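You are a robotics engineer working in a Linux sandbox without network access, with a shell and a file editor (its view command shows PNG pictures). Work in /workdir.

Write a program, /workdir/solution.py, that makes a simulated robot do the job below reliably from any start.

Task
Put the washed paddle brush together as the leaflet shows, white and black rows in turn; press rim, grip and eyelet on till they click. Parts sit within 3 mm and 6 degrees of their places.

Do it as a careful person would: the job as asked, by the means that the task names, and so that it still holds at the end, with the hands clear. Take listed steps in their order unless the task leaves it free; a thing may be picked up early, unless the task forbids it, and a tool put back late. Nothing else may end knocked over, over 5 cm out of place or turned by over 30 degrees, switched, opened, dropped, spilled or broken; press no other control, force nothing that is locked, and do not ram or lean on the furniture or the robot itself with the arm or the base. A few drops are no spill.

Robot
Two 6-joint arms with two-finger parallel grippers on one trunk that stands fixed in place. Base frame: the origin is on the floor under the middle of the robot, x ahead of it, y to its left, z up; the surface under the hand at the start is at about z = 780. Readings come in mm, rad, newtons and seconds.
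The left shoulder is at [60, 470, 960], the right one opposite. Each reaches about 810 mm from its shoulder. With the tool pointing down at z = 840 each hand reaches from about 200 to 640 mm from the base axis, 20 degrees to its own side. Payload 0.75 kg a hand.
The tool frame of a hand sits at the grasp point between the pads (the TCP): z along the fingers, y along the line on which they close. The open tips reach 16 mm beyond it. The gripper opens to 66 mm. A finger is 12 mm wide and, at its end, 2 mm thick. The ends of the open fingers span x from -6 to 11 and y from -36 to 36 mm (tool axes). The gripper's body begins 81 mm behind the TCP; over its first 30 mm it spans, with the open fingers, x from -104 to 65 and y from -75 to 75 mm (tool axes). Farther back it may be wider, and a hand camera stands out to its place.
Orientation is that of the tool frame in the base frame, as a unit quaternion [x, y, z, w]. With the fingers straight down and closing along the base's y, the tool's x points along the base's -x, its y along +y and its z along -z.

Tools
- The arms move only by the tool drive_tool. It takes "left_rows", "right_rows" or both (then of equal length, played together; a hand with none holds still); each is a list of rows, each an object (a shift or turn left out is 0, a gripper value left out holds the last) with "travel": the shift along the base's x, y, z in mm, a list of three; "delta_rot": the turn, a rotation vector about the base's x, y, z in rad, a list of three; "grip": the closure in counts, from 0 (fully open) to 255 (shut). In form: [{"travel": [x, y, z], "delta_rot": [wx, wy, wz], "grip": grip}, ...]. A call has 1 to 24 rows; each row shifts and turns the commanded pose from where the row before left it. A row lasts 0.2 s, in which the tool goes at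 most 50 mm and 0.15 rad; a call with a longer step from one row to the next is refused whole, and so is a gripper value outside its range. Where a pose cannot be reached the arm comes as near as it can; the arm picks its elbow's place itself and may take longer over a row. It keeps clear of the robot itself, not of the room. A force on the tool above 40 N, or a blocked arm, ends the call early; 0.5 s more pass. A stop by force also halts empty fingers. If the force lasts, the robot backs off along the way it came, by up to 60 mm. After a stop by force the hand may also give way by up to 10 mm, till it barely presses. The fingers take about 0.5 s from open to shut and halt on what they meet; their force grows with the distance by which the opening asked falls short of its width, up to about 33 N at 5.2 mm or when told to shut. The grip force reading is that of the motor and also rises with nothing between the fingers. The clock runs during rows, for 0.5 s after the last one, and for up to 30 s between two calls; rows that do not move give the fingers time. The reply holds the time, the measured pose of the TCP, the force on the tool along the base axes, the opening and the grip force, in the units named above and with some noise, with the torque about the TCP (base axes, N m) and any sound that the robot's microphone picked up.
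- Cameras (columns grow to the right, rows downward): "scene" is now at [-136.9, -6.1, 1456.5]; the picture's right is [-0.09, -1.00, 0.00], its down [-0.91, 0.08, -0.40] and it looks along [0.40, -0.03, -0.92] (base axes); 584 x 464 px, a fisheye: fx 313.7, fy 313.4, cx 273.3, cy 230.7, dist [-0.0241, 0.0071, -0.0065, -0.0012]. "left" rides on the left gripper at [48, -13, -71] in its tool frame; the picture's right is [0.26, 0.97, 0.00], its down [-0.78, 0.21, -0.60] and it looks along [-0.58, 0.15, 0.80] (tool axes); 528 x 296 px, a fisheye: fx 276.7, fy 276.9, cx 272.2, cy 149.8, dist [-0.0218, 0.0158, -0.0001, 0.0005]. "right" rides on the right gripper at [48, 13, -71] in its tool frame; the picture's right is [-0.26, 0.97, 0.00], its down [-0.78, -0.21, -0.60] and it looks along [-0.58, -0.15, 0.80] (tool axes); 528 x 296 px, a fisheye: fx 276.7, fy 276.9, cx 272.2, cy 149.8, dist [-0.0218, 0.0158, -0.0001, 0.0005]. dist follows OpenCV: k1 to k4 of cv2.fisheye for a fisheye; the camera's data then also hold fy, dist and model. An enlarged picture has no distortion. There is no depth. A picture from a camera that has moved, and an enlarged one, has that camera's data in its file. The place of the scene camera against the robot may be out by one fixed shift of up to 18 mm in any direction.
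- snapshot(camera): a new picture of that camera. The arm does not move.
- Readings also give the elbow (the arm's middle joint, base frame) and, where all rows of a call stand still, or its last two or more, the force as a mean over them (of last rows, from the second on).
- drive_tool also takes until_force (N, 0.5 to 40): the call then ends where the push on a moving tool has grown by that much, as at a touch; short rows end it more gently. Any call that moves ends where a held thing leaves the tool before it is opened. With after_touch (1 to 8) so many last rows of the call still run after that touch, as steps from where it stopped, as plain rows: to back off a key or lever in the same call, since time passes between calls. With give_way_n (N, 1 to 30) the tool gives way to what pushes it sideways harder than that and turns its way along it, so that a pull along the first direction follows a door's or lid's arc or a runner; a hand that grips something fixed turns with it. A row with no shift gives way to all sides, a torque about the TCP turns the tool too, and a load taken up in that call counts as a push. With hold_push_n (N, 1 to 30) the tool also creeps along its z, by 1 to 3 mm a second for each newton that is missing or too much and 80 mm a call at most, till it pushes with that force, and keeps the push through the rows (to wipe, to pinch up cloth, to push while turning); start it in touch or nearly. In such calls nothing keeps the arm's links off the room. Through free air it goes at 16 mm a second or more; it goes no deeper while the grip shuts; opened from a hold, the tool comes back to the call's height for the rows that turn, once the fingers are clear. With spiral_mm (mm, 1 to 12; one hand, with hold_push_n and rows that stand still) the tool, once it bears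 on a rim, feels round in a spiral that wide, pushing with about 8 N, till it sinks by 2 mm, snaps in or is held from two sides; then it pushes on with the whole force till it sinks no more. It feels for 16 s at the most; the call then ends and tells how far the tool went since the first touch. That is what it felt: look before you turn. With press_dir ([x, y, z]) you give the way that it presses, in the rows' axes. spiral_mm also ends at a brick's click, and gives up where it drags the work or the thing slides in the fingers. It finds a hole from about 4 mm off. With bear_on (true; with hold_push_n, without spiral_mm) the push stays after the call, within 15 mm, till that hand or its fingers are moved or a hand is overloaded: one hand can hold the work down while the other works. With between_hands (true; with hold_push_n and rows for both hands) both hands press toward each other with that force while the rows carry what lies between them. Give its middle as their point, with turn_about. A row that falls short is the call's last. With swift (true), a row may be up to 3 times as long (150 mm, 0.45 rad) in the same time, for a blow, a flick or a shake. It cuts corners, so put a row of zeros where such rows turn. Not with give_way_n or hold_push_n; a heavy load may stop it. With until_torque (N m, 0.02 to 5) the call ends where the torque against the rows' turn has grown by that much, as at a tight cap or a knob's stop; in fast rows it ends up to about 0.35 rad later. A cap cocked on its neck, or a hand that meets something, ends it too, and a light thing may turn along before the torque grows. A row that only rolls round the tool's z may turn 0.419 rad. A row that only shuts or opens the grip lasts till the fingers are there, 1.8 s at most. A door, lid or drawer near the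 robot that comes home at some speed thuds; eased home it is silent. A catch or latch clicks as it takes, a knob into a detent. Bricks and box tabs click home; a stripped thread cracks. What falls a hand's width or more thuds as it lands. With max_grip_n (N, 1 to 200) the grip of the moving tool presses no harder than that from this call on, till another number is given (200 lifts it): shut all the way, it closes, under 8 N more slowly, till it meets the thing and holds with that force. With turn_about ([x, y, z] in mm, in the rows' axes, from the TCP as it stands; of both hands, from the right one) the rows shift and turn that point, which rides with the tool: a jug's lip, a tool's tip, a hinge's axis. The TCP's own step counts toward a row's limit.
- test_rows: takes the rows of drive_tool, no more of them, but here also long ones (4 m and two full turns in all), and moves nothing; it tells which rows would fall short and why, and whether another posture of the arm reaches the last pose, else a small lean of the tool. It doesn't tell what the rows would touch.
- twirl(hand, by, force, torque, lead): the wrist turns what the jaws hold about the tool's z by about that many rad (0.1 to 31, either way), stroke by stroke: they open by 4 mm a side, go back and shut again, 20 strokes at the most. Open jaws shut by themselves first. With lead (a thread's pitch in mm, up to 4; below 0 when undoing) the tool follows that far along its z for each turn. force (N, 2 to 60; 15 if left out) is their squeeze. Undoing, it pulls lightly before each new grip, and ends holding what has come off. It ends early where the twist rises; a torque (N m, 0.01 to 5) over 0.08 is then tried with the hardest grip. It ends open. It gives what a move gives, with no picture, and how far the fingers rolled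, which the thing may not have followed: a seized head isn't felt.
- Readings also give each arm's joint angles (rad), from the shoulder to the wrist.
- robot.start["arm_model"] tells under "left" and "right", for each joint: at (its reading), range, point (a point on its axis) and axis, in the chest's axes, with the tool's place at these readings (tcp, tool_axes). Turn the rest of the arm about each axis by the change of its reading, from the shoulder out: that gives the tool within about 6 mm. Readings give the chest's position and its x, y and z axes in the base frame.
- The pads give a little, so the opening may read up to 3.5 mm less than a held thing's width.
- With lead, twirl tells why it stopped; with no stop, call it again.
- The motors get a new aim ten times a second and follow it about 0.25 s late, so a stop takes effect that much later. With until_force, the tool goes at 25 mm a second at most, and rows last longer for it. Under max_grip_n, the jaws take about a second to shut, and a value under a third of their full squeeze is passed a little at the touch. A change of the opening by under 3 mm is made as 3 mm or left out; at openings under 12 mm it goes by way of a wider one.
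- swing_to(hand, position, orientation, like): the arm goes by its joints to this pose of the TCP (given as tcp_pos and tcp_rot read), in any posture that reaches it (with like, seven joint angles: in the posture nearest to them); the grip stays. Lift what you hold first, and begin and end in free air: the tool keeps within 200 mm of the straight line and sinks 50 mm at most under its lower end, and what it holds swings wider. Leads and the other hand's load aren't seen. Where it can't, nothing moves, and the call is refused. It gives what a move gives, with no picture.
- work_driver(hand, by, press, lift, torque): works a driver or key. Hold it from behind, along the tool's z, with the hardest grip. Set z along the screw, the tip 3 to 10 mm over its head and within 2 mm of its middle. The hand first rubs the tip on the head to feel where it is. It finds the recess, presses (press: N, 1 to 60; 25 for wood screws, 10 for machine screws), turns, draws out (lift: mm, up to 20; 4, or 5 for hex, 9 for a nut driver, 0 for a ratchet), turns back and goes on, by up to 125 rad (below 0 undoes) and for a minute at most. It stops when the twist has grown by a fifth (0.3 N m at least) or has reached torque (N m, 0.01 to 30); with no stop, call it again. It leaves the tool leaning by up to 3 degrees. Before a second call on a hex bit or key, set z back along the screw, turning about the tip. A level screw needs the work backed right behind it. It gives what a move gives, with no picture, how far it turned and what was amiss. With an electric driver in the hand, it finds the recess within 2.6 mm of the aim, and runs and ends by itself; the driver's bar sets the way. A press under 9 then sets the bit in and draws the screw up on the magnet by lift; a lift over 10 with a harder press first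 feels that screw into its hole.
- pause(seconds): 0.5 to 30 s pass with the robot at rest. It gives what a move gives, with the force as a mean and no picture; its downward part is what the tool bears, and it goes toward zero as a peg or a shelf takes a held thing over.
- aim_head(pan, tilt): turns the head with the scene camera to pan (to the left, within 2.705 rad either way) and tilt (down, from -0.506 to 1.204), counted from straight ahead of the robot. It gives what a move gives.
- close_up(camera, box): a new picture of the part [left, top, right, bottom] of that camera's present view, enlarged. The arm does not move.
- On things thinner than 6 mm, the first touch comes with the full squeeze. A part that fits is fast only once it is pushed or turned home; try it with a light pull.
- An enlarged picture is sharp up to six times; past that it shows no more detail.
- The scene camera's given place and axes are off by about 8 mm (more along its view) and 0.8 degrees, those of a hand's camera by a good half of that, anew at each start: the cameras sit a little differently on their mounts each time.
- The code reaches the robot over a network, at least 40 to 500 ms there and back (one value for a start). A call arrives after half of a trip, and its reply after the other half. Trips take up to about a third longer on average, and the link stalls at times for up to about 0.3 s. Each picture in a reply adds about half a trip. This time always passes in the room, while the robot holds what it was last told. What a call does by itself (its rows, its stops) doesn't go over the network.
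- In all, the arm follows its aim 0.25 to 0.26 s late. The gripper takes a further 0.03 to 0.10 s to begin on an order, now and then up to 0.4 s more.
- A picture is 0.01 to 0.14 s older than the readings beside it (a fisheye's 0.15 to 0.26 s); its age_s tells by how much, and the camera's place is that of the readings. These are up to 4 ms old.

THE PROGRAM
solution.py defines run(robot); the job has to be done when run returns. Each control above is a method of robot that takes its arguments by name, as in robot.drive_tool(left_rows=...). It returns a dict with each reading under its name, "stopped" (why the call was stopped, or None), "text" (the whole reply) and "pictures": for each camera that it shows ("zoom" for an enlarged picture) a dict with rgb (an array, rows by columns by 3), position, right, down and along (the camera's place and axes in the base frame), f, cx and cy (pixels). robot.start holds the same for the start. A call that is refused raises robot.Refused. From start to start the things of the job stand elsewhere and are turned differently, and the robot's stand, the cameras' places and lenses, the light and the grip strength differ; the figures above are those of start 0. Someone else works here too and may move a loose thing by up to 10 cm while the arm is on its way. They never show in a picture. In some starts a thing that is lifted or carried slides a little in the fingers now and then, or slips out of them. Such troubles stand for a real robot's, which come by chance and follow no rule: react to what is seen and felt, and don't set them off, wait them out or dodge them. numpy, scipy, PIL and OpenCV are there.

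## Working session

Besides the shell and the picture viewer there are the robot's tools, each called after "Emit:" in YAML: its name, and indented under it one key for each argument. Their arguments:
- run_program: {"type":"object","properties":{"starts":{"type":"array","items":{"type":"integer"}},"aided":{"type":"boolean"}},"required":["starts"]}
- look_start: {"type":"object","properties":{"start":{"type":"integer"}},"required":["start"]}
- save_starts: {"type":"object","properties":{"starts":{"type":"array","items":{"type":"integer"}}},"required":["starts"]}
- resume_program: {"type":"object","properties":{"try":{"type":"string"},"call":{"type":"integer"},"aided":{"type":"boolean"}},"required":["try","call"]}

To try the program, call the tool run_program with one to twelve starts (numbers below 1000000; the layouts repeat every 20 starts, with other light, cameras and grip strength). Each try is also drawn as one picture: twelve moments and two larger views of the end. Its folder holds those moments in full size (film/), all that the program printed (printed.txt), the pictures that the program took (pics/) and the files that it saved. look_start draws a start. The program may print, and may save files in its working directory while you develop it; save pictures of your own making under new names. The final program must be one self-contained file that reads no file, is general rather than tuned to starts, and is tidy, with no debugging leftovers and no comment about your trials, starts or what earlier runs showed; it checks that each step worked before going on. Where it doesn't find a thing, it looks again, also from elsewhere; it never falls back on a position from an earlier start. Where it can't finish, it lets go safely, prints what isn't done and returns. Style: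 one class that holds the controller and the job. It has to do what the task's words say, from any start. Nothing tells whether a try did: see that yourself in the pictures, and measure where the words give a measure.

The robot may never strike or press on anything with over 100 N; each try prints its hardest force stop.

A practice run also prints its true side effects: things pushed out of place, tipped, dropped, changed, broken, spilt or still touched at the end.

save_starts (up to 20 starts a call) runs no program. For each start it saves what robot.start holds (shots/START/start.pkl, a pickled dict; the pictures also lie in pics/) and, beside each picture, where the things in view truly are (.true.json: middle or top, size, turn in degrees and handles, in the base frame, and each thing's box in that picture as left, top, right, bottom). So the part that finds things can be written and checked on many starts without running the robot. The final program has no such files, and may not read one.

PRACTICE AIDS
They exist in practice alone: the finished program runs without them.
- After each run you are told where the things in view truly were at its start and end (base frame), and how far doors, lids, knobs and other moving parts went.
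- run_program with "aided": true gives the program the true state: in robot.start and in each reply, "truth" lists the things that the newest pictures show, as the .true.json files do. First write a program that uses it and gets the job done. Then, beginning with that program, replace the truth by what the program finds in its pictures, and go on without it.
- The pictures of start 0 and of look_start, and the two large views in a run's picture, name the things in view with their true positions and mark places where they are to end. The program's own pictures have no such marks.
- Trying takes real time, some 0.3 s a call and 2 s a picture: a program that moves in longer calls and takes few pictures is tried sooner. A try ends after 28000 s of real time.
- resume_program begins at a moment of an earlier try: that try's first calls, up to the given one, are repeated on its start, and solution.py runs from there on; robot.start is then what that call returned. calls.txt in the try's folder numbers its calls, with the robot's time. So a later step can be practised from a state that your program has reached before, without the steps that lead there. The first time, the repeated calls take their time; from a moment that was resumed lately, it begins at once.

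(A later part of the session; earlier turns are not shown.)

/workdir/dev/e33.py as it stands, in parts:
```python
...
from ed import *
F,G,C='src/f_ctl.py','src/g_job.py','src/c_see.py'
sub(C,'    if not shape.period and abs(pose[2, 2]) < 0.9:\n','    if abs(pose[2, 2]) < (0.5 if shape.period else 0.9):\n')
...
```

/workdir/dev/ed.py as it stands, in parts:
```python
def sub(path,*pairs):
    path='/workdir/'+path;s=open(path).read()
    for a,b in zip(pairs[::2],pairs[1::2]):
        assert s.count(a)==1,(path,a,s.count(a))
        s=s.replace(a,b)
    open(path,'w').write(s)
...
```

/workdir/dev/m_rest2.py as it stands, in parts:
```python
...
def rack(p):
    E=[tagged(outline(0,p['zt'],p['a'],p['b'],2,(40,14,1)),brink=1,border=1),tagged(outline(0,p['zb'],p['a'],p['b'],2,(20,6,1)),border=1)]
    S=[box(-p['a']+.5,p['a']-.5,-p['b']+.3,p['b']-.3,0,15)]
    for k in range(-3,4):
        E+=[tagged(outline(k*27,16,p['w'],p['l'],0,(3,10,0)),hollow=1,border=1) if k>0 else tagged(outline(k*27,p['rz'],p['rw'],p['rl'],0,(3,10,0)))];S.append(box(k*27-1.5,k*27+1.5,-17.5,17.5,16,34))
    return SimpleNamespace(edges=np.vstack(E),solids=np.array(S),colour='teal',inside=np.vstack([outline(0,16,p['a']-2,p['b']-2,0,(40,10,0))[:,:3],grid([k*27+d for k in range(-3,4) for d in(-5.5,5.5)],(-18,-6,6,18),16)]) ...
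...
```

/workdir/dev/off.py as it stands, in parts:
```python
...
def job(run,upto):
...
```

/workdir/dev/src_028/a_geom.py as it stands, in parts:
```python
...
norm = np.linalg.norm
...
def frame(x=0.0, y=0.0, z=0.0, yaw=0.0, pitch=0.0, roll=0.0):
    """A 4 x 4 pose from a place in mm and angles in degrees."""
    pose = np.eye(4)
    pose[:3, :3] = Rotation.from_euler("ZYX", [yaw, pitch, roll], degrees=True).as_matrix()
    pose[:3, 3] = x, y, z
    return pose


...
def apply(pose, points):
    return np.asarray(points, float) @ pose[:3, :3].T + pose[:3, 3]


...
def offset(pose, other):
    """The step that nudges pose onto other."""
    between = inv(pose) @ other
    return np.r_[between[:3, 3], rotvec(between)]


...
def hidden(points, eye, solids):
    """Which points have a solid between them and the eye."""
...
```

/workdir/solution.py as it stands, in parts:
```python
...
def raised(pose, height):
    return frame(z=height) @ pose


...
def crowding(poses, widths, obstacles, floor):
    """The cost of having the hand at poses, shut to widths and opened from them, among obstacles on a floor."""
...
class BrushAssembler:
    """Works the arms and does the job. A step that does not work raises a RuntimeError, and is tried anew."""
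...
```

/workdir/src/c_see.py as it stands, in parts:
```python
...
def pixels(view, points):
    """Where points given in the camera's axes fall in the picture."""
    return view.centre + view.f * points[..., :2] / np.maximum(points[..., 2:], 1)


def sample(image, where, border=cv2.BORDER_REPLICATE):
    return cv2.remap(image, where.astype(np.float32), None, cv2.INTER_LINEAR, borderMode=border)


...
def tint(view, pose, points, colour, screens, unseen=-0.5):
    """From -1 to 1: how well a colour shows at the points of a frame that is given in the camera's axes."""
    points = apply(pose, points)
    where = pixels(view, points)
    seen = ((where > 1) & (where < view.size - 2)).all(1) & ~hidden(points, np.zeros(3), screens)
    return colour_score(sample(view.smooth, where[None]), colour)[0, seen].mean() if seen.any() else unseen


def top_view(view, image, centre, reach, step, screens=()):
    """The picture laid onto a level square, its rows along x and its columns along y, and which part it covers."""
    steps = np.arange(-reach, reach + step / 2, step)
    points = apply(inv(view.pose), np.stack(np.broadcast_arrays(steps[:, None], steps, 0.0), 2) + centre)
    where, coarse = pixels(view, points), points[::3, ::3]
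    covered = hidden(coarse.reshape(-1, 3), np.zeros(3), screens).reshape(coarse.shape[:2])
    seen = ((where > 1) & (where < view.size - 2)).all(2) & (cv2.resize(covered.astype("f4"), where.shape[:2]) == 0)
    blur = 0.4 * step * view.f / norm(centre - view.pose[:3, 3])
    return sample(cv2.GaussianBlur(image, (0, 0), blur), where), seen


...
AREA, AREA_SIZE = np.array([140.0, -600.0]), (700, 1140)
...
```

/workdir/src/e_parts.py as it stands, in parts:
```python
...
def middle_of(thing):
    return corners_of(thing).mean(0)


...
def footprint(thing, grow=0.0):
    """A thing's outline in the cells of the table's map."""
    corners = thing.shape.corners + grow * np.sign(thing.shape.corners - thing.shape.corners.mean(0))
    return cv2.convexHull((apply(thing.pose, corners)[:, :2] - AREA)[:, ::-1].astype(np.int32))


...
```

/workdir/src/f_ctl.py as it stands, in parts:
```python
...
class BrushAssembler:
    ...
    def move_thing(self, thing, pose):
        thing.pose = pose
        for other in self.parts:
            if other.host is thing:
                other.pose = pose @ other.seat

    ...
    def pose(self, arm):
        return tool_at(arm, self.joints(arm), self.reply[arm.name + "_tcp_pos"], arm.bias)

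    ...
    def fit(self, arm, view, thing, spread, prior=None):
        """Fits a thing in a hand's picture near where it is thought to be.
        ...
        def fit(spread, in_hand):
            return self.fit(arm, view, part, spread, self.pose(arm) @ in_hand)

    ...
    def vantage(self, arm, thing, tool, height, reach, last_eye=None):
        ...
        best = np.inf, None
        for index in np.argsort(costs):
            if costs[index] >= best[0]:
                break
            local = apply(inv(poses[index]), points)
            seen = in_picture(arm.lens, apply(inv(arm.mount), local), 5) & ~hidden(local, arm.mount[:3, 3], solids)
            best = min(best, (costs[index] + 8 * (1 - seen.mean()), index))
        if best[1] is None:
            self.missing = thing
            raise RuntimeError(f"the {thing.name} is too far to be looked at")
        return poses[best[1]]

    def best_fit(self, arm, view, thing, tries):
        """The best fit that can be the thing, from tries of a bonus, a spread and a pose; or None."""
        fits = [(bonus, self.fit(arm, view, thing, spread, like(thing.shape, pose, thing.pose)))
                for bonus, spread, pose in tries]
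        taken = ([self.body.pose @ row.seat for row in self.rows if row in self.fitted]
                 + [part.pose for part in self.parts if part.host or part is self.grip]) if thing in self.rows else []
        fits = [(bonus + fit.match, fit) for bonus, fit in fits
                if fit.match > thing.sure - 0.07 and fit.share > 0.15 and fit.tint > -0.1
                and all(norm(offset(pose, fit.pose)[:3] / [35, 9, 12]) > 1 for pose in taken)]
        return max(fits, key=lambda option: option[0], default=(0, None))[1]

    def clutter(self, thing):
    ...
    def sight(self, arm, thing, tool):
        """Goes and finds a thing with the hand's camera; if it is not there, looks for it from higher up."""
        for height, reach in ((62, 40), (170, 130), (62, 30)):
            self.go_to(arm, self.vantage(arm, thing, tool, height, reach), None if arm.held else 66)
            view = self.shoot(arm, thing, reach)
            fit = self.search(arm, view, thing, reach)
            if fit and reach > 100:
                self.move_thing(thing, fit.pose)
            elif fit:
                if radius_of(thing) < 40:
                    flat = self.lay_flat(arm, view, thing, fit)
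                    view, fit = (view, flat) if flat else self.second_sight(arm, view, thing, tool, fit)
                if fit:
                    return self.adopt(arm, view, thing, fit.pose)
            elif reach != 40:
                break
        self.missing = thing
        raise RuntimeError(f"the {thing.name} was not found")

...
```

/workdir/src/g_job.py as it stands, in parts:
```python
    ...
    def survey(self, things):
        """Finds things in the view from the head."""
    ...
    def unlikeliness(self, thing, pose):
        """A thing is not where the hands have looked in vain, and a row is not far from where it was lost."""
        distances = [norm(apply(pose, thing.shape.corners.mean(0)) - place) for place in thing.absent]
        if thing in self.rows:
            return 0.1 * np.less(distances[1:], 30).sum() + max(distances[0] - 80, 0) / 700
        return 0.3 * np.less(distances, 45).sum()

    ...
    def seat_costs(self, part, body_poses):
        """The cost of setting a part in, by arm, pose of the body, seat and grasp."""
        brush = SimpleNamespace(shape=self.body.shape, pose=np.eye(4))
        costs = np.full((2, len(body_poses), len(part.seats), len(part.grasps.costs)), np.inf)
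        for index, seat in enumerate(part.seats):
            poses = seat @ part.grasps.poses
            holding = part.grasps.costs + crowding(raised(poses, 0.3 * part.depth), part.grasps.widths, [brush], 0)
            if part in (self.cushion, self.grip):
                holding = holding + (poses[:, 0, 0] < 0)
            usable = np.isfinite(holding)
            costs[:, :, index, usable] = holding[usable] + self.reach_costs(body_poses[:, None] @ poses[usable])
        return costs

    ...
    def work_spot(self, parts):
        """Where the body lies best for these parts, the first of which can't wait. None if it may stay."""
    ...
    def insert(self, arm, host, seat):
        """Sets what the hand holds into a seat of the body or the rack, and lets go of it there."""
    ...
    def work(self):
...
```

```bash
cd /workdir; sed -n 40,150p src/a_geom.py; cat dev/off.py; ls runs | tail -20
```

```text
def rotvec(axes):
    return Rotation.from_matrix(axes[:3, :3]).as_rotvec()


def nudge(pose, step):
    """The pose shifted and turned in its own axes."""
    return pose @ compose(step[:3], turn(step[3:]))


def offset(pose, other):
    """The step that nudges pose onto other."""
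    between = inv(pose) @ other
    return np.r_[between[:3, 3], rotvec(between)]


def raised(pose, height):
    return frame(z=height) @ pose


def levelled(pose, height=TABLE):
    return frame(pose[0, 3], pose[1, 3], height, yaw_of(pose))


def yaw_of(pose):
    return np.degrees(np.arctan2(pose[1, 0], pose[0, 0]))


def tilt_of(pose):
    return np.degrees(np.arccos(np.clip(pose[2, 2], -1, 1)))


def wrap(angle, period=360.0):
    return (angle + period / 2) % period - period / 2


def unit(vectors):
    return vectors / np.maximum(norm(vectors, axis=-1, keepdims=True), 1e-9)


# ---------------------------------------------------------------- edges and solids
# An edge sample is a row of point and tangent. A solid is six planes, negative inside.

def line(start, end, step=2.5):
    start, end = np.array(start, float), np.array(end, float)
    count = max(2, round(norm(end - start) / step))
    along = (np.arange(count)[:, None] + 0.5) / count
    return np.hstack([start + along * (end - start), np.tile(unit(end - start), (count, 1))])


def arc(x, y, z, radius, start=0, end=360, count=24):
    angle = np.radians(start + (end - start) * (np.arange(count) + 0.5) / count)
    cos, sin = np.cos(angle), np.sin(angle)
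    return np.stack([x + radius * cos, y + radius * sin, z + 0 * cos, -sin, cos, 0 * cos], 1)


def outline(x, z, a, b, radius=0.0, counts=(20, 12, 2)):
    """A rounded rectangle of half sizes a and b about (x, 0, z), counter-clockwise."""
    parts = []
    for k, (sx, sy) in enumerate([(1, 1), (-1, 1), (-1, -1), (1, -1)]):
        if k % 2:
            ends = (x + sx * a, sy * (b - radius), z), (x + sx * a, -sy * (b - radius), z)
        else:
            ends = (x + sx * (a - radius), sy * b, z), (x - sx * (a - radius), sy * b, z)
        parts.append(line(*ends, norm(np.subtract(*ends)) / counts[k % 2]))
        if radius:
            parts.append(arc(x + sx * (a - radius), sy * (b - radius), z, radius, 90 * k, 90 * k + 90, counts[2]))
    return np.vstack(parts)


def tagged(edges, hollow=False, brink=False, border=False):
    """Adds two marks: the edge is the top of a wall, and the part's colour ends at it."""
    return np.c_[edges * np.repeat([1, -1 if hollow else 1], 3), np.tile([brink, border], (len(edges), 1))]


def box(x0, x1, y0, y1, z0, z1):
    return np.array([[-1, 0, 0, x0], [1, 0, 0, -x1], [0, -1, 0, y0],
                     [0, 1, 0, -y1], [0, 0, -1, z0], [0, 0, 1, -z1]], float)


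def walls(x, a, b, inner_a, inner_b, z0, z1, corner=0.0):
    """Four solids round a rectangular hollow."""
    return [box(x - a + corner, x + a - corner, inner_b, b, z0, z1),
            box(x - a + corner, x + a - corner, -b, -inner_b, z0, z1),
            box(x + inner_a, x + a, -b + corner, b - corner, z0, z1),
            box(x - a, x - inner_a, -b + corner, b - corner, z0, z1)]


def grid(xs, ys, z):
    return np.array([(x, y, z) for x in xs for y in ys], float)


def moved(pose, solids, grow=0.0):
    planes = np.asarray(solids) @ inv(pose)
    planes[..., 3] -= grow
    return planes


def hidden(points, eye, solids):
    """Which points have a solid between them and the eye."""
    if not len(solids):
        return np.zeros(len(points), bool)
    near = solids[..., :3] @ points.T + solids[..., 3:]
    far = (solids[..., :3] @ eye + solids[..., 3])[..., None]
    cut = near / np.where(near == far, 1e-9, near - far)
    enter = np.where((near > 0) & (far <= 0), cut, 0).max(1)
    leave = np.where((near <= 0) & (far > 0), cut, 1).min(1)
    return ((enter < leave) & ~((near > 0) & (far > 0)).any(1)).any(0)
import sys,re;sys.path.insert(0,'/workdir/dev')
from show import *
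src=''.join(open(f).read() for f in sorted(glob.glob('/workdir/src/[e-y]_*.py')));exec(compile(src,'job','exec'))
def overview_of(run,k=1):
    im=cv2.imread(f'/workdir/runs/{run}/over{k}.png')[...,::-1];f,c,pose,truth=pickle.load(open(f'/workdir/runs/{run}/over{k}.pkl','rb'))
    return make_view(dict(rgb=im,f=f,cx=c[0],cy=c[1],position=pose[:3,3],right=pose[:3,0],down=pose[:3,1],along=pose[:3,2]),np.median(greys(im),0))
def job(run,upto):
    st=int(run.split('start')[1])%20
    b=BrushAssembler(SimpleNamespace(start=pickle.load(open(f'/workdir/shots/{st}/start.pkl','rb')),Refused=KeyError))
    b.overview=lambda:overview_of(run);b.survey([b.board,b.rack,b.body,b.cushion,b.rim,b.grip,b.eyelet])
    for a in b.arms:a.calibrated=True
    for t in (b.body,b.rack):
        d=[f for f in fits_of(run) if f['name']==t.name and f['time']<=upto and f['match']>.7][-1];t.pose=d['cam']@d['pose'];t.surveyed=False
    for row,x in zip(b.rows,(-81,-54,-27,0,27,54,81)):row.host,row.seat=b.rack,frame(x,0,11,90)
    b.move_thing(b.rack,b.rack.pose);b.cushion.seat=b.cushion.seats[0];b.count_as_fitted([b.parts.pop(0)])
    return b
def fitpose(run,name,t):
    d=max([f for f in fits_of(run) if f['name']==name and abs(f['time']-t)<1][-4:],key=lambda f:f['match']);return d['cam']@d['pose']
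028_start26
028_start28
028_start30
028_start34
028_start38
028_start39
029_start22
029_start24
029_start25
029_start30
029_start38
029_start39
030_start14
030_start38
030_start7
030_start8
031_start14
031_start3
031_start7
031_start8
```

```bash
cd /workdir; cat > dev/e34.py <<'E'
import sys
sys.path.insert(0,'dev')
from ed import *
sub('src/f_ctl.py',
'''        taken = ([self.body.pose @ row.seat for row in self.rows if row in self.fitted]
                 + [part.pose for part in self.parts if part.host or part is self.grip]) if thing in self.rows else []
        fits = [(bonus + fit.match, fit) for bonus, fit in fits
                if fit.match > thing.sure - 0.07 and fit.share > 0.15 and fit.tint > -0.1
                and all(norm(offset(pose, fit.pose)[:3] / [35, 9, 12]) > 1 for pose in taken)]
        return max(fits, key=lambda option: option[0], default=(0, None))[1]
''','''        fits = [(bonus + fit.match, fit) for bonus, fit in fits if fit.match > thing.sure - 0.07
                and fit.share > 0.15 and fit.tint > -0.1 and self.may_lie(thing, fit.pose)]
        return max(fits, key=lambda option: option[0], default=(0, None))[1]

    def may_lie(self, thing, pose):
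        """A stray row is in no other part's place, and lies on the bare table or on a thing of the job."""
        if thing not in self.rows:
            return True
        taken = [self.body.pose @ row.seat for row in self.rows if row in self.fitted]
        taken += [part.pose for part in self.parts if part.host or part is self.grip]
        ground = self.bare.copy()
        for other in (self.rack, self.board, self.body):
            cv2.fillConvexPoly(ground, footprint(other, 20), 1)
        cells = apply(pose, thing.shape.corners)[:, :2] - AREA
        return (sample(ground, cells[None, :, ::-1], cv2.BORDER_CONSTANT).mean() > 0.7
                and all(norm(offset(other, pose)[:3] / [35, 9, 12]) > 1 for other in taken))
''',
'''        for height, reach in ((62, 40), (170, 130), (62, 30)):
''','''        expected = thing.pose
        for height, reach in ((62, 40), (170, 130), (62, 30)):
''',
'''                break
        self.missing = thing
        raise RuntimeError(f"the {thing.name} was not found")''','''                break
        self.move_thing(thing, expected)
        self.missing = thing
        raise RuntimeError(f"the {thing.name} was not found")''')
sub('src/g_job.py',
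'''            return 0.1 * np.less(distances[1:], 30).sum() + max(distances[0] - 80, 0) / 700
''','''            far = max(distances[0] - 80, 0) / 700
            return 0.1 * np.less(distances[1:], 30).sum() + far + (not self.may_lie(thing, pose))
''')
E
cp -r src dev/src_031; python3 dev/e34.py; cat > /tmp/mem.py <<'E'
import sys,resource,time;sys.path.insert(0,'/workdir/dev')
from off import *
def m(s):print(s,resource.getrusage(resource.RUSAGE_SELF).ru_maxrss//1024,'MB %.0fs'%time.process_time())
m('start');b=job('031_start7',300);m('survey')
r=b.rows[0];r.host=None;r.pose=frame(350,0,780);r.absent=[middle_of(r)];b.survey([r]);m('row');print(r.pose[:3,3]);r.host=b.rack
b.move_thing(b.rack,b.rack.pose)
for a in b.arms:a.parked=True
b.work_spot(b.parts);m('spot')
E
python3 /tmp/mem.py; tail -5 runs/031_start7/log.txt; cat runs/031_start7/printed.txt | tail -5
```

```text
start 96 MB 1s
1356    fit 720 best_ row 5 0.21 0.75 1.0 [ -30.2    0.6 -105.4   -0.  -102.7   -0. ] z783.0 T(412 139 791 y180)
1356    fit 721 best_ row 5 0.24 0.61 1.0 [ -37.2    0.5 -106.6   -0.    87.4   -0. ] z782.9 T(412 139 791 y180)
1356    fit 722 best_ row 5 0.19 0.70 1.0 [ -33.8   -1.9 -100.5  -75.    59.4   59.4] z780.5 T(412 139 791 y180)
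1356    fit 723 best_ row 5 0.25 0.71 1.0 [-23.3  -2.1 -72.5 -87.  -27.3 -27.3] z780.2 T(412 139 791 y180)
1356 TROUBLE the row 5 was not found call 660
1108 s: the row 5 was not found
1196 s: the row 5 was not found
1300 s: a move was stopped: stopped in row 12 (left hand): the force on the tool passed its limit at 40 N (the readings are from after the stop); the commanded pose is now the measured one
1337 s: a move was stopped: stopped in row 19 (left hand): the force on the tool passed its limit at 40 N (the readings are from after the stop); the commanded pose is now the measured one
1356 s: the row 5 was not foundTraceback (most recent call last):
  File "/tmp/mem.py", line 4, in <module>
    m('start');b=job('031_start7',300);m('survey')
                 ~~~^^^^^^^^^^^^^^^^^^
  File "/workdir/dev/off.py", line 13, in job
    d=[f for f in fits_of(run) if f['name']==t.name and f['time']<=upto and f['match']>.7][-1];t.pose=d['cam']@d['pose'];t.surveyed=False
                  ~~~~~~~^^^^^
  File "/workdir/dev/show.py", line 12, in fits_of
    if run not in _d:_d[run]=pickle.load(open(f'/workdir/runs/{run}/dump.pkl','rb'))[1]
                                         ~~~~^^^^^^^^^^^^^^^^^^^^^^^^^^^^^^^^^^^^^^
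FileNotFoundError: [Errno 2] No such file or directory: '/workdir/runs/031_start7/dump.pkl'
```

```bash
cd /workdir; sed -i 's/031_start7/031_start3/' /tmp/mem.py; python3 /tmp/mem.py; ls -la --time-style=full-iso runs/031_start*/log.txt runs/031_start7/over* runs/031_start7/calls.txt; tail -3 runs/031_start7/calls.txt | cut -c1-200
```

```text
start 97 MB 1s
survey 396 MB 30s
row 2402 MB 50s
[315.17 -59.16 782.5 ]
spot 2402 MB 51s
-rw-r--r-- 1 agent agent   78738 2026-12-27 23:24:58.583781852 +0000 runs/031_start14/log.txt
-rw-r--r-- 1 agent agent  119457 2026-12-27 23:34:32.699756069 +0000 runs/031_start3/log.txt
-rw-r--r-- 1 agent agent   14052 1970-01-01 00:00:00.000000000 +0000 runs/031_start7/calls.txt
-rw-r--r-- 1 agent agent   81603 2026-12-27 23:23:42.779785256 +0000 runs/031_start7/log.txt
-rw-r--r-- 1 agent agent    2814 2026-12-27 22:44:30.054658112 +0000 runs/031_start7/over1.pkl
-rw-r--r-- 1 agent agent 1510855 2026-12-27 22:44:30.051890915 +0000 runs/031_start7/over1.png
-rw-r--r-- 1 agent agent    4615 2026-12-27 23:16:42.429868277 +0000 runs/031_start7/over2.pkl
-rw-r--r-- 1 agent agent 1508061 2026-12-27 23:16:42.427804134 +0000 runs/031_start7/over2.png
-rw-r--r-- 1 agent agent    4652 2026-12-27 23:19:20.229739357 +0000 runs/031_start7/over3.pkl
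-rw-r--r-- 1 agent agent 1506447 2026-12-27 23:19:20.227797047 +0000 runs/031_start7/over3.png
-rw-r--r-- 1 agent agent    5180 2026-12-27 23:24:09.218595860 +0000 runs/031_start7/over4.pkl
-rw-r--r-- 1 agent agent 1499741 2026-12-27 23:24:09.215784069 +0000 runs/031_start7/over4.png
-rw-r--r-- 1 agent agent  120855 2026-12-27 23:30:01.099768266 +0000 runs/031_start8/log.txt
669 1371.2 s close_up
670 1371.7 s close_up
671 1372.4 s close_up
```

```bash
cd /workdir; python3 - <<'E'
import sys
sys.path.insert(0,'dev')
from ed import *
sub('src/c_see.py','''    where, coarse = pixels(view, points), points[::3, ::3]
    covered = hidden(coarse.reshape(-1, 3), np.zeros(3), screens).reshape(coarse.shape[:2])
''','''    where = pixels(view, points)
    covered = np.array([hidden(row, np.zeros(3), screens) for row in points[::3, ::3]])
''')
E
sed -i 's/^b.work_spot.*/b.body.seen_by=b.arms[0];b.parts.insert(0,b.cushion);b.count_as_fitted([]);print(b.work_spot(b.parts));m("spot")/' /tmp/mem.py; python3 /tmp/mem.py; cat src/d_arm.py
```

```text
start 96 MB 1s
survey 396 MB 31s
row 396 MB 57s
[315.17 -59.16 782.5 ]
None
spot 396 MB 58s


# ---------------------------------------------------------------- arm geometry

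JOINTS = [0, 1, 3, 4, 5, 6]
STIFFNESS = np.array([270, 270, 270, 55, 55, 55]) * 1e3

# The joints stick and slip, so each is brought to rest from one side after a short run-up (rad).
APPROACH = np.array([1, 1, 1, -1, -1, 1])
RUN_UP = np.array([6, 8, 9, 15, 18, 14]) * 1e-3
SCATTER = np.array([1.5, 2.5, 3.0, 2.2, 2.5, 3.0]) * 1e-3


def make_arm(start, name):
    """An arm's links, its camera, and what is learnt about it while it works."""
    model, chest = start["arm_model"][name], start["chest position"]
    points = np.array(model["point"])[JOINTS] + chest
    upper, mirror = points[2] - points[1], -np.sign(model["axis"][0][2])
    mount = inv(read_pose(start, name)) @ camera_pose(start["pictures"][name])
    return SimpleNamespace(
        name=name, shoulder=points[1], limits=np.array(model["range"])[JOINTS],
        signs=np.array([mirror, 1, 1, mirror, 1, mirror]),
        upper=norm(upper), crank=np.arccos(upper[2] / norm(upper)) - model["at"][1],
        fore=norm(points[4] - points[2]), hand=norm(np.add(model["tcp"], chest) - points[4]),
        lens=start["pictures"][name], given_mount=mount, mount=mount,
        aim=None, lead=np.zeros(6), bias=np.zeros(6), shift=np.zeros(3), parked=False,
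        calibrated=False, held=None, index=None, in_hand=None, anchor=None, width=None, held_match=None, origin=None)


def read_pose(reply, name):
    return compose(reply[name + "_tcp_pos"], Rotation.from_quat(reply[name + "_tcp_rot"]).as_matrix())


def spin(axis, angle):
    cos, sin, i, j = np.cos(angle), np.sin(angle), (axis + 1) % 3, (axis + 2) % 3
    axes = np.eye(3)
    axes[i, i], axes[i, j], axes[j, i], axes[j, j] = cos, -sin, sin, cos
    return axes


def chain(arm, q):
    """The tool's pose, and a point on each joint's axis with that axis."""
    plane = spin(2, -q[0])
    fore = plane @ spin(1, q[1] + q[2] - np.pi / 2)
    bent = fore @ spin(0, -q[3]) @ spin(1, q[4])
    elbow = arm.shoulder + arm.upper * (plane @ spin(1, q[1] + arm.crank))[:, 2]
    wrist = elbow + arm.fore * fore[:, 0]
    pose = compose(wrist + arm.hand * bent[:, 0], bent @ spin(0, -q[5]) @ spin(1, np.pi / 2))
    return (pose, np.array([arm.shoulder, arm.shoulder, elbow, wrist, wrist, wrist]),
            np.array([[0, 0, -1], plane[:, 1], plane[:, 1], -fore[:, 0], bent[:, 1], -bent[:, 0]]))


def forward(arm, q):
    return chain(arm, q)[0]


def jacobian(arm, q, point):
    """How a point that rides with the tool shifts and turns with each joint."""
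    _, origins, axes = chain(arm, q)
    return np.hstack([np.cross(axes, point - origins), axes]).T


def postures(arm, poses):
    """For any array of poses the elbow-up joint angles, the arm's stretch, and whether it is clear of its limits."""
    tool_x, tool_y, tool_z, place = np.moveaxis(poses[..., :3, :], (-1, -2), (0, 1))
    x, y, z = (place[k] - arm.hand * tool_z[k] - arm.shoulder[k] for k in range(3))
    stretch = np.sqrt(x * x + y * y + z * z)
    span = stretch.clip(170, arm.upper + arm.fore - 5)
    lean, swivel = np.arctan2(np.hypot(x, y), z), np.arctan2(y, x)
    upper = lean - np.arccos((span ** 2 + arm.upper ** 2 - arm.fore ** 2) / (2 * span * arm.upper))
    fore = lean + np.arccos((span ** 2 + arm.fore ** 2 - arm.upper ** 2) / (2 * span * arm.fore))
    cos, sin = np.cos(swivel), np.sin(swivel)

    def along(axis):
        return np.sin(fore) * (cos * axis[0] + sin * axis[1]) + np.cos(fore) * axis[2]

    below = np.cos(fore) * (cos * tool_z[0] + sin * tool_z[1]) - np.sin(fore) * tool_z[2]
    q = np.stack([-swivel, upper - arm.crank, fore - upper + arm.crank,
                  np.arctan2(sin * tool_z[0] - cos * tool_z[1], below), np.arccos(along(tool_z).clip(-1, 1)),
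                  np.arctan2(-along(tool_y), -along(tool_x))], -1)
    free = ((q > arm.limits[:, 0] + 0.03) & (q < arm.limits[:, 1] - 0.03)).all(-1)
    return q, stretch, free & (span == stretch) & (q[..., 4] > 0.2) & (np.abs(q[..., 3]) < 1.5)


def inverse(arm, pose):
    q, _, free = postures(arm, pose)
    return q if free else None


def strain(arm, poses):
    """The cost of working at poses: it grows towards the arm's limits, and is infinite close to them."""
    q, stretch, free = postures(arm, poses)
    margin = np.minimum(q - arm.limits[:, 0], arm.limits[:, 1] - q).min(-1)
    cost = (np.maximum(stretch - 500, 0) / 55) ** 3 * 0.6 + 8 * np.maximum(0.35 - margin, 0)
    return np.where(free & (stretch < 592) & (margin > 0.12), cost, np.inf)


def pose_error(pose, goal):
    """Shift and turn from pose to goal, in the base's axes."""
    return np.r_[goal[:3, 3] - pose[:3, 3], rotvec(goal[:3, :3] @ pose[:3, :3].T)]


def command(arm, q, heading):
    """What to ask of the joints so that they get to q against their friction, or stay there for heading 0."""
    origins = chain(arm, q)[1]
    load = np.hypot(*(origins[3] - origins[0])[:2]) / 400
    sag = np.array([0, -1.5 - 14.5 * load, -6.5, 0, -1, 0])
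    friction = np.array([3.5, 4.5 + 9.2 * load, 7, 4, 5, 3.5])
    return q + (sag + heading * friction) * 1e-3


def straight_path(arm, start, end, stride, dodge):
    """Joint angles that take the tool along a line, turning it about the vertical the way that the wrist can.

    For the poses on the way, dodge tells how far they have to keep back.
    """
    first, last = forward(arm, start), forward(arm, end)
    between, shift = last[:3, :3] @ first[:3, :3].T, last[:3, 3] - first[:3, 3]
    yaw = end[5] - start[5] - end[0] + start[0]
    yaw += wrap(np.arctan2(between[1, 0] - between[0, 1], between[0, 0] + between[1, 1]) - yaw, 2 * np.pi)
    swing = rotvec(spin(2, -yaw) @ between)
    count = int(np.ceil(max(norm(shift) / stride, np.hypot(norm(swing), yaw) / 0.135, 1e-6)))
    shares = np.r_[0, np.arange(0.5, count) / count, 1] if count > 1 else np.arange(2.0)
    poses = np.array([compose(first[:3, 3] + share * shift, spin(2, share * yaw) @ turn(share * swing) @ first[:3, :3])
                      for share in shares])
    back = dodge(poses)
    poses[:, 0, 3] -= (back - max(back[0], back[-1], 0)).clip(min=0)
    even = start + shares[:, None] * (end - start)
    path = even + wrap(postures(arm, poses)[0] - even, 2 * np.pi)
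    return np.vstack([path[1:-1].clip(*(arm.limits + [0.03, -0.03]).T), end])


def joint_step(slopes, error):
    """The step of those joints that are likeliest to make an error small, given in units of its tolerance."""
    options = []
    for pattern in range(1, 64):
        used = (pattern >> np.arange(6)) & 1
        part = slopes * used
        step = np.linalg.solve(part.T @ part + 200 * np.eye(6), part.T @ error)
        options.append((norm(error - part @ step) ** 2 + 0.5 * norm(part * SCATTER) ** 2, step, used > 0))
    return min(options, key=lambda option: option[0])[1:]


def tool_at(arm, q, place, bias):
    """The tool's pose from the readings of the joints and of its place, which is the finer one."""
    pose = forward(arm, q + bias)
    pose[:3, 3] += place + arm.shift - forward(arm, q)[:3, 3]
    return pose


def fit_arm(arm, mount, sightings, guess):
    """The joints' bias and the camera's mount by which sightings of one level thing agree, and that thing's pose.

    A sighting holds the readings of the joints and of the tool's place, and the thing's pose in the camera's axes.
    """
    spread = np.array([0.006, 0.008, 0.008, 0.06, 0.05, 0.06, 0.3, 0.3, 0.8, 0.01, 0.01, 0.01,
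                       100, 100, 1, 0.003, 0.003, 1])

    def unpack(values):
        bias, camera, thing = np.split(values * spread, 3)
        return bias, nudge(frame(*TIP), camera) @ frame(*-TIP) @ mount, nudge(guess, thing)

    def misfits(values):
        bias, camera, thing = unpack(values)
        return np.array([offset(thing, tool_at(arm, q, place, bias) @ camera @ pose) for q, place, pose in sightings]
                        ) / [0.5, 0.5, 0.6, 0.006, 0.006, 0.003]

    values, weights = np.zeros(18), 1
    for width in (12, 6, 4, 4):
        values = least_squares(lambda x: np.r_[(misfits(x) * weights).ravel(), x], values, ftol=1e-3).x
        errors = norm(misfits(values), axis=1, keepdims=True)
        weights = 1 / (1 + (errors / max(width, np.median(errors))) ** 2)
    return *unpack(values), errors
```

```bash
cd /workdir; grep -h -B6 "TROUBLE a move was stopped" runs/031_start{3,8,14}/log.txt | grep -v " fit " | cut -c1-170; grep -E "PICK|held|PUT|INSERT|TROUBLE" runs/031_start3/log.txt | cut -c1-120 | sed -n 8,60p
```

```text
339  held 48.3 [-0.4  0.1  0.3  0.2 -0.5  0.1]
339 INSERT cushion (444 23 781 y90 t0) stretch 553 call 174
342    ! drive stopped in row 6 (right hand): the held thing left the tool; the commanded pose is now the measured one []
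342 TROUBLE a move was stopped: stopped in row 6 (right hand): the held thing left the tool; the commanded pose is now the measured one call 175
380  held 33.0 [-0.1  0.3 -0.4  0.2 -0.2 -0.2]
385 PUT row 1 (412 21 796 y-38 t38)
428 PICK left row 1 (412 24 797 y143 t92) grasp 38 lean 35 stretch 541 call 242
457 TROUBLE the fingers did not close on the row 1 call 257
473 PICK left row 1 (420 13 797 y142 t93) grasp 38 lean 35 stretch 559 call 266
503  held 33.0 [-0.   2.9 -2.5  0.1  0.3  0.1]
503 INSERT row 1 (409 7 780 y-103 t0) stretch 465 call 286
563 PICK left row 2 (380 166 782 y-149 t90) grasp 25 lean 5 stretch 440 call 326
583  held 33.0 [-0.6  1.5 -1.9 17.7 -0.6  0.2]
583 PUT row 2 (316 136 782 y0 t90)
625 PICK right row 2 (326 132 782 y-1 t90) grasp 9 lean 45 stretch 490 call 358
657  held 33.0 [-0.1 -0.9 -0.6 -0.2 -0.2 -0.1]
657 INSERT row 2 (418 -7 780 y-108 t0) stretch 440 call 384
752 TROUBLE the row 7 was not found call 434
837 TROUBLE the row 5 was not found call 456
938 TROUBLE the row 5 was not found call 484
1010 TROUBLE the row 5 was not found call 507
1095 TROUBLE the row 5 was not found call 532
1184 TROUBLE the row 5 was not found call 557
1273 TROUBLE the row 5 was not found call 582
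1356 TROUBLE the row 5 was not found call 607
1439 TROUBLE the row 5 was not found call 632
1528 TROUBLE the row 5 was not found call 657
1616 TROUBLE the row 5 was not found call 682
1704 TROUBLE the row 5 was not found call 707
```

```bash
cd /workdir; for s in 7 8 14; do echo $s; grep -E "PICK|held|PUT|INSERT|TROUBLE|LAID" runs/031_start$s/log.txt | cut -c1-110 | sed -n '/LAID/,$p' | head -24; done
```

```text
7
513 LAID
558 PICK left row 1 (318 218 799 y-5 t90) grasp 9 lean 45 stretch 468 call 285
601  held 33.0 [-0.1 -1.9  0.1  2.6 -0.2 -0.2]
601 INSERT row 1 (425 10 780 y93 t0) stretch 471 call 309
659 PICK left row 2 (425 110 782 y17 t90) grasp 34 lean -5 stretch 500 call 354
688  held 32.7 [ 0.2  0.2  1.7 -2.  -0.2  0.2]
688 PUT row 2 (580 518 782 y-30 t90)
714 PICK left row 2 (579 518 782 y-30 t90) grasp 9 lean 45 stretch 424 call 382
740  held 32.7 [-0.  -0.3 -0.9 -1.2  0.   0.3]
740 INSERT row 2 (424 11 780 y94 t0) stretch 468 call 396
897 PICK left row 7 (324 139 793 y180 t1) grasp 15 lean 5 stretch 391 call 490
922  held 32.7 [ 0.2 -1.3 -0.7 -0.7  0.4  0.4]
922 PUT row 7 (428 136 780 y90 t0)
997 PICK right row 4 (326 84 794 y177 t4) grasp 7 lean 25 stretch 522 call 534
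1037  held 33.0 [-0.   0.8 -0.3  1.9 -0.   0.2]
1037 PUT row 4 (300 -40 780 y165 t0)
1108 TROUBLE the row 5 was not found call 589
1196 TROUBLE the row 5 was not found call 613
1300 TROUBLE a move was stopped: stopped in row 12 (left hand): the force on the tool passed its limit at 40 N
1325 PICK left row 5 (709 131 782 y-158 t90) grasp 20 lean -45 stretch 596 call 647
1337 TROUBLE a move was stopped: stopped in row 19 (left hand): the force on the tool passed its limit at 40 N
1341 PICK left row 5 (709 131 782 y-158 t90) grasp 20 lean -45 stretch 596 call 651
1356 TROUBLE the row 5 was not found call 660
8
664 LAID
680 PICK left row 1 (372 321 783 y-11 t83) grasp 37 lean 25 stretch 404 call 366
742 TROUBLE the row 1 is not where it was call 399
763 PICK left row 1 (380 301 787 y-12 t17) grasp 7 lean 25 stretch 358 call 408
831 TROUBLE the row 1 was not found call 427
939 TROUBLE the row 1 was not found call 455
1025 PICK left row 1 (604 247 795 y-178 t81) grasp 8 lean 35 stretch 539 call 481
1055 TROUBLE the row 1 has moved call 491
1064 PICK left row 1 (643 276 817 y24 t86) grasp 27 lean 25 stretch 550 call 492
1082 TROUBLE the row 1 has moved call 501
1089 PICK left row 1 (620 250 785 y-178 t86) grasp 9 lean 45 stretch 563 call 502
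1142 TROUBLE the row 1 was not found call 520
1223 TROUBLE the row 1 was not found call 543
1282 PICK left row 1 (610 399 790 y-171 t76) grasp 8 lean 35 stretch 520 call 560
1340 TROUBLE the row 1 was not found call 579
1424 TROUBLE the row 1 was not found call 603
1480 TROUBLE the row 1 was not found call 621
1569 TROUBLE the row 1 was not found call 645
14
549 LAID
681 PICK left row 1 (429 13 796 y158 t81) grasp 38 lean 35 stretch 566 call 343
716  held 33.0 [ 0.5  3.9 -0.1 12.6 -1.5  0.2]
716 INSERT row 1 (433 23 780 y93 t0) stretch 496 call 366
716 TROUBLE a pose is out of reach call 366
718 PUT row 1 (348 312 782 y180 t90)
736 PICK left row 1 (346 313 782 y178 t90) grasp 38 lean 35 stretch 313 call 379
759  held 33.0 [ 0.1 -1.  -2.7 -0.3  0.6  0.1]
759 INSERT row 1 (433 23 780 y93 t0) stretch 502 call 393
954 PICK right row 2 (464 117 782 y-31 t90) grasp 38 lean 35 stretch 559 call 540
979  held 33.0 [ 0.2  2.8 -2.8  8.5 -1.8 -0.4]
979 INSERT row 2 (430 26 781 y93 t0) stretch 469 call 557
979 TROUBLE a pose is out of reach call 557
984 PUT row 2 (362 -176 782 y-120 t90)
1007 PICK right row 2 (361 -176 782 y-119 t90) grasp 38 lean 35 stretch 384 call 573
1028  held 33.0 [-0.6 -0.5 -2.2  6.8  0.2  0.6]
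1028 INSERT row 2 (430 26 781 y93 t0) stretch 469 call 587
1028 TROUBLE a pose is out of reach call 587
1029 PUT row 2 (362 -176 782 y-120 t90)
1047 PICK right row 2 (359 -178 782 y-120 t90) grasp 38 lean 35 stretch 385 call 601
1068  held 33.0 [ 0.1 -1.  -2.3  0.1  0.3  0.1]
1068 INSERT row 2 (430 26 781 y93 t0) stretch 476 call 615
1124 TROUBLE the body is not where it was call 665
1130 PUT row 2 (362 -176 782 y-120 t90)
```

```bash
cd /workdir; python3 - <<'E'
import sys
sys.path.insert(0,'dev')
from ed import *
sub('src/g_job.py','''            holding = part.grasps.costs + crowding(raised(poses, 0.3 * part.depth), part.grasps.widths, [brush], 0)
''','''            holding = (np.where(poses[:, 2, 2] < -np.cos(np.radians(50)), part.grasps.costs, np.inf)
                       + crowding(raised(poses, 0.3 * part.depth), part.grasps.widths, [brush], 0))
''')
E
cat > src/z_run.py <<'E'


def run(robot):
    BrushAssembler(robot).work()
E
./build.sh src/z_run.py; awk 'length>120{print FILENAME": "FNR": "length}' src/*.py; python3 - <<'E'
import ast,re
s=open('/workdir/solution.py').read();t=ast.parse(s)
for n in ast.walk(t):
    if isinstance(n,ast.FunctionDef) and len(re.findall(r'\b'+n.name+r'\b',s))<2:print('unused',n.name)
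for n in t.body:
    if isinstance(n,ast.Assign):
        for x in ast.walk(n.targets[0]):
            if isinstance(x,ast.Name) and len(re.findall(r'\b'+x.id+r'\b',s))<2:print('unused',x.id)
E
cat src/b_shapes.py
```

```text
src/c_see.py: 339: 121
src/e_parts.py: 173: 121
src/f_ctl.py: 155: 124
src/f_ctl.py: 277: 122
src/f_ctl.py: 291: 122
src/f_ctl.py: 378: 126
src/g_job.py: 102: 122
src/g_job.py: 316: 121
unused __init__


# ---------------------------------------------------------------- the parts (mm)

GROOVE_X, HOLE_X = -107.1, -160.0
SLOTS, RACK_SLOTS = 13.0 * np.arange(-3, 4), 27.0 * np.arange(-3, 4)


def finger_shape(gap):
    """Both fingers in the tool's frame, from their tips up."""
    edges, solids = [], []
    for side in (1, -1):
        def corner(front, outer, up):
            return (8.9 + 0.178 * up if front else -1 - 0.37 * up,
                    side * (gap / 2 + (1.56 + 0.449 * up if outer else 0.098 * up - 0.14)), 16 - up)

        edges += [line(corner(*kind, 1), corner(*kind, 30), 1.6) for kind in ((1, 1), (1, 0), (0, 0))]
        edges += [line(corner(1, 0, 0), corner(1, 1, 0), 0.6), line(corner(1, 0, 0), corner(0, 0, 0), 1)]
        planes = np.array([[1, 0, 0.178, -11.75], [-1, 0, 0.37, -6.92], [0, side, 0.449, -gap / 2 - 8.74],
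                           [0, -side, -0.098, gap / 2 + 1.43], [0, 0, 1, -16], [0, 0, -1, -70]])
        solids.append(planes / norm(planes[:, :3], axis=1, keepdims=True))
    return make_shape([tagged(np.vstack(edges))], solids, (0, 0, 0, 0), "dark")


def make_shape(edges, solids, size, colour, inside=(), around=(), rests=(), period=180, opaque=None):
    """A part with its foot on z = 0, which looks the same after a turn by period.

    size: from x, to x, half width, height. inside, around: where its colour shows, and where it has ended.
    rests: the other ways in which it can lie on a table.
    opaque: the solids that hide its own edges, where these are finer than the room that it takes.
    """
    corners = np.array([(x, y, z) for x in size[:2] for y in (-size[2], size[2]) for z in (0, size[3])], float)
    return SimpleNamespace(
        edges=np.vstack(edges), solids=np.array(solids), corners=corners, height=size[3], colour=colour,
        rests=[np.eye(4), *rests], period=period, opaque=np.array(opaque or solids),
        inside=np.vstack([points[:, :3] for points in inside]) if inside else None,
        around=np.vstack([points[:, :3] for points in around]) if around else None)


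def body_shape():
    """The origin lies under the middle of the tray, and the handle points along -x."""
    def beside_neck(edges):
        return edges[(edges[:, 0] > -50) | (np.abs(edges[:, 1]) > 19)]

    def handle(z, grow=0.0):
        xs, widths = (-160, -148, -135, -100, -68), np.array([13.35, 13.75, 14.1, 12.75, 11.0]) + grow
        parts = [arc(-159.8, 0, z, widths[0], 90, 270, 16)]
        for k in range(4):
            parts += [line((xs[k + 1], widths[k + 1], z), (xs[k], widths[k], z), 3.5),
                      line((xs[k], -widths[k], z), (xs[k + 1], -widths[k + 1], z), 3.5)]
        return np.vstack(parts)

    edges = [tagged(beside_neck(outline(0, 6.9, 52, 28.95, 9.4, (30, 14, 3))), brink=True, border=True),
             tagged(beside_neck(outline(0, 0.5, 52, 29, 9.4, (8, 4, 1)))),
             tagged(outline(0, 6.9, 48.5, 26, 6, (24, 14, 2)), hollow=True, brink=True),
             tagged(outline(GROOVE_X, 11, 33.2, 7.85, 4.8, (24, 5, 3)), hollow=True, brink=True),
             tagged(arc(HOLE_X, 0, 11, 6.2, count=30), hollow=True, border=True),
             tagged(handle(9.8), brink=True, border=True), tagged(handle(1.6)[::2])]
    solids = (walls(0, 51.7, 28.7, 48.5, 26, 0, 6.8, 3) + walls(GROOVE_X, 46, 11.3, 33.2, 7.85, 0, 10.4)
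              + [box(-49, 49, -26, 26, 0, 4), box(-170, -53, -9, 9, 0, 9), box(-163, -90, -12.5, 12.5, 1, 7)])
    return make_shape(edges, solids, (-173, 52, 29, 11), "purple",
                      [outline(0, 7, 50.3, 27.3, 8), handle(11, -2.5)],
                      [beside_neck(outline(0, 7, 54.5, 31.5, 11)), handle(10, 2.5)], period=360)


def cushion_shape():
    edges = [tagged(outline(0, 9.9, 48, 25.5, 5.5, (30, 14, 2)), brink=True, border=True),
             tagged(outline(0, 0.2, 47.7, 25.3, 5.5, (14, 8, 1)), border=True)]
    solids = [box(-45.7, 45.7, 23.1, 25.2, 0, 9.8), box(-45.7, 45.7, -25.2, -23.1, 0, 9.8),
              box(-47.6, 47.6, -22, 22, 0, 3.5), box(-47.6, -42.2, -23, 23, 0, 9.8)]
    for x in SLOTS:
        edges.append(tagged(outline(x, 9.9, 3.15, 23.1, 0, (3, 10, 0)), hollow=True, brink=True))
        solids.append(box(x + 3.2, min(x + 9.8, 47.6), -23, 23, 0, 9.8))
    return make_shape(edges, solids, (-48, 48, 25.5, 10), "red",
                      [outline(0, 10, 46, 24, 3), grid(SLOTS[1:] - 6.5, (-15, 0, 15), 10)],
                      [outline(0, z, 50.5, 28, 5) for z in (0, 10)])


def rim_shape():
    edges = [tagged(outline(0, 9.4, 51.75, 28.8, 9.4, (30, 14, 3)), brink=True, border=True),
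             tagged(outline(0, 0, 51.8, 28.9, 9.4, (12, 6, 2))),
             tagged(outline(0, 10, 44.25, 19.35, 4.1, (30, 14, 2)), hollow=True, border=True)]
    solids = walls(0, 51.3, 28.4, 48.5, 26, 0, 9.1, 3) + walls(0, 50, 27, 44.7, 19.6, 8, 9.7, 3)
    return make_shape(edges, solids, (-52, 52, 29, 10), "purple",
                      [outline(0, 10, 50, 27, 8), outline(0, 10, 46.5, 21.5, 5)],
                      [outline(0, 10, 54.5, 31.5, 11), outline(0, 10, 42, 17, 3)])


def grip_shape():
    edges = [tagged(outline(0, 10.9, 32.9, 7.4, 4.9, (30, 5, 4)), brink=True, border=True),
             tagged(outline(0, 0.3, 32.8, 7.1, 4.9, (20, 4, 3)), border=True)]
    solids = [box(-30, 30, -7.1, 7.1, 0.5, 10.6), box(-32.5, 32.5, -4, 4, 0.5, 10.6)]
    return make_shape(edges, solids, (-33, 33, 7.5, 12), "dark",
                      [outline(0, z, 31.5, 6, 3, (14, 3, 1)) for z in (2, 10)],
                      [outline(0, z, 35.5, 10, 6, (20, 5, 2)) for z in (0, 11)])


def eyelet_shape():
    """A flanged tube. Its flanks are where they show to an eye on the x axis."""
    circles = [(15.5, 7.95), (14.6, 8.75), (10, 8.75), (1.2, 5.98), (15.5, 4.53), (14.9, 3.9)]
    edges = [tagged(arc(0, 0, z, radius), brink=z == 14.6) for z, radius in circles]
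    edges += [tagged(line((0, side * radius, low), (0, side * radius, high), 1))
              for side in (-1, 1) for radius, low, high in ((8.75, 10.3, 14.3), (5.98, 1.6, 9.6))]
    solids = ([box(4, 8.4, -2.2, 2.2, 10, 14.6) @ frame(yaw=yaw) for yaw in range(0, 360, 30)]
              + [box(-5.4, 5.4, -2.2, 2.2, 0, 10) @ frame(yaw=yaw) for yaw in range(0, 180, 45)])
    return make_shape(edges, solids, (-8.75, 8.75, 8.75, 15.5), "ivory",
                      [arc(0, 0, z, radius, count=16) for z, radius in ((14.5, 7.3), (11, 7.8), (6, 5), (1.2, 4.8))],
                      [arc(0, 0, z, radius) for z, radius in ((17.3, 7), (15, 10.7), (10, 10.7), (4, 8), (-1.7, 6))],
                      rests=[frame(-7, 0, 5.4, pitch=73), frame(0, 0, 15.5, pitch=180)], period=0)


def board_shape():
    """The board has a peg in one corner. Its ends look alike, so the opposite corner is kept clear too."""
    pegs = [box(-94, -84, -56, -46, 0, 14) @ frame(yaw=yaw) for yaw in (0, 180)]
    edges = [tagged(outline(0, 8, 117.5, 75, 0, (40, 26, 0)), brink=True, border=True),
             tagged(outline(0, 0, 117.5, 75, 0, (20, 13, 0)), border=True)]
    return make_shape(edges, [box(-117.2, 117.2, -74.7, 74.7, 0, 7.7), *pegs], (-117.5, 117.5, 75, 8), "wood",
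                      [outline(0, 8, 113, 71), outline(0, 8, 80, 62)], [outline(0, z, 122, 79.5) for z in (0, 8)])


def rack_shape():
    edges = [tagged(outline(0, 15.8, 94.9, 27.9, 2, (40, 14, 1)), brink=True, border=True),
             tagged(outline(0, 8.3, 94.9, 27.9, 2, (20, 6, 1)), border=True)]
    edges += [tagged(outline(x, 16, 3.5, 23.45, 0, (3, 10, 0)), hollow=True, border=True) for x in RACK_SLOTS]
    solids = [box(-94.4, 94.4, -27.6, 27.6, 0, 15), box(-102.5, 102.5, -37.5, 37.5, 0, 7)]
    return make_shape(edges, solids, (-103, 103, 38, 34), "teal",
                      [outline(0, 16, 93, 26, 0, (40, 10, 0)),
                       grid(np.r_[RACK_SLOTS - 6, RACK_SLOTS + 6], (-20, -7, 7, 20), 16)],
                      [outline(0, z, 98, 31, 0, (40, 10, 0)) for z in (10, 16)]
                      + [grid(RACK_SLOTS, range(-21, 22, 3), 16.5)])


def row_shape(white):
    """A strip along x with nine ball-tipped pins or eight tufts."""
    edges = [tagged(outline(0, 6, 22.3, 2.5, 0, (30, 8, 0)), brink=True),
             tagged(outline(0, 0, 22.3, 2.5, 0, (24, 6, 0)))]
    strip, pins = box(-22.3, 22.3, -2.5, 2.5, 0, 6), []
    for x in np.arange(-16, 17, 4) if white else np.arange(-15.75, 16, 4.5):
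        edges += [tagged(line((x + side * 0.75, 0, 11), (x + side * (0.75 if white else 1.1), 0, 19), 4))
                  for side in (-1, 1)]
        edges.append(tagged(arc(x, 0, 22, 1.1, count=6) if white else line((x - 1, 0, 20.3), (x + 1, 0, 20.3))))
        pins.append(box(x - 0.7, x + 0.7, -0.7, 0.7, 6, 20))
    return make_shape(edges, [strip, box(-17, 17, -1, 1, 6, 21)], (-22.3, 22.3, 2.5, 23 if white else 21),
                      "light" if white else "dark", [grid(range(-20, 21, 2), (-1.5, 1.5), 5.5)],
                      rests=[frame(0, 16, 2.5, roll=90)], opaque=[strip, *pins])


def facing(shape, eye):
    """A shape's edges for an eye in its frame: those of a round one turn with the eye."""
    if shape.period:
        return shape.edges
    axes = turn([0, 0, np.arctan2(eye[1], eye[0])]).T
    return np.c_[shape.edges[:, :3] @ axes, shape.edges[:, 3:6] @ axes, shape.edges[:, 6:]]


def squashed(shape, scale):
    """The shape made narrower, as rubber is between the fingers."""
    return SimpleNamespace(**{**vars(shape), "edges": shape.edges * [1, scale, 1, 1, 1, 1, 1, 1],
                              "opaque": shape.opaque / [1, scale, 1, 1]})


def joined(brush, shape, seat, outlined):
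    """The brush's shape with one more part in its seat. Only a part that fits snugly lends its edges."""
    edges = [brush.edges]
    if outlined:
        edges.append(np.c_[apply(seat, shape.edges[:, :3]), shape.edges[:, 3:6] @ seat[:3, :3].T,
                           shape.edges[:, 6], np.zeros(len(shape.edges))])
    edges, solids = np.vstack(edges), np.vstack([brush.solids, moved(seat, shape.solids)])
    return SimpleNamespace(**{**vars(brush), "edges": edges, "solids": solids, "opaque": solids,
                              "colour": "purple or red"})
```

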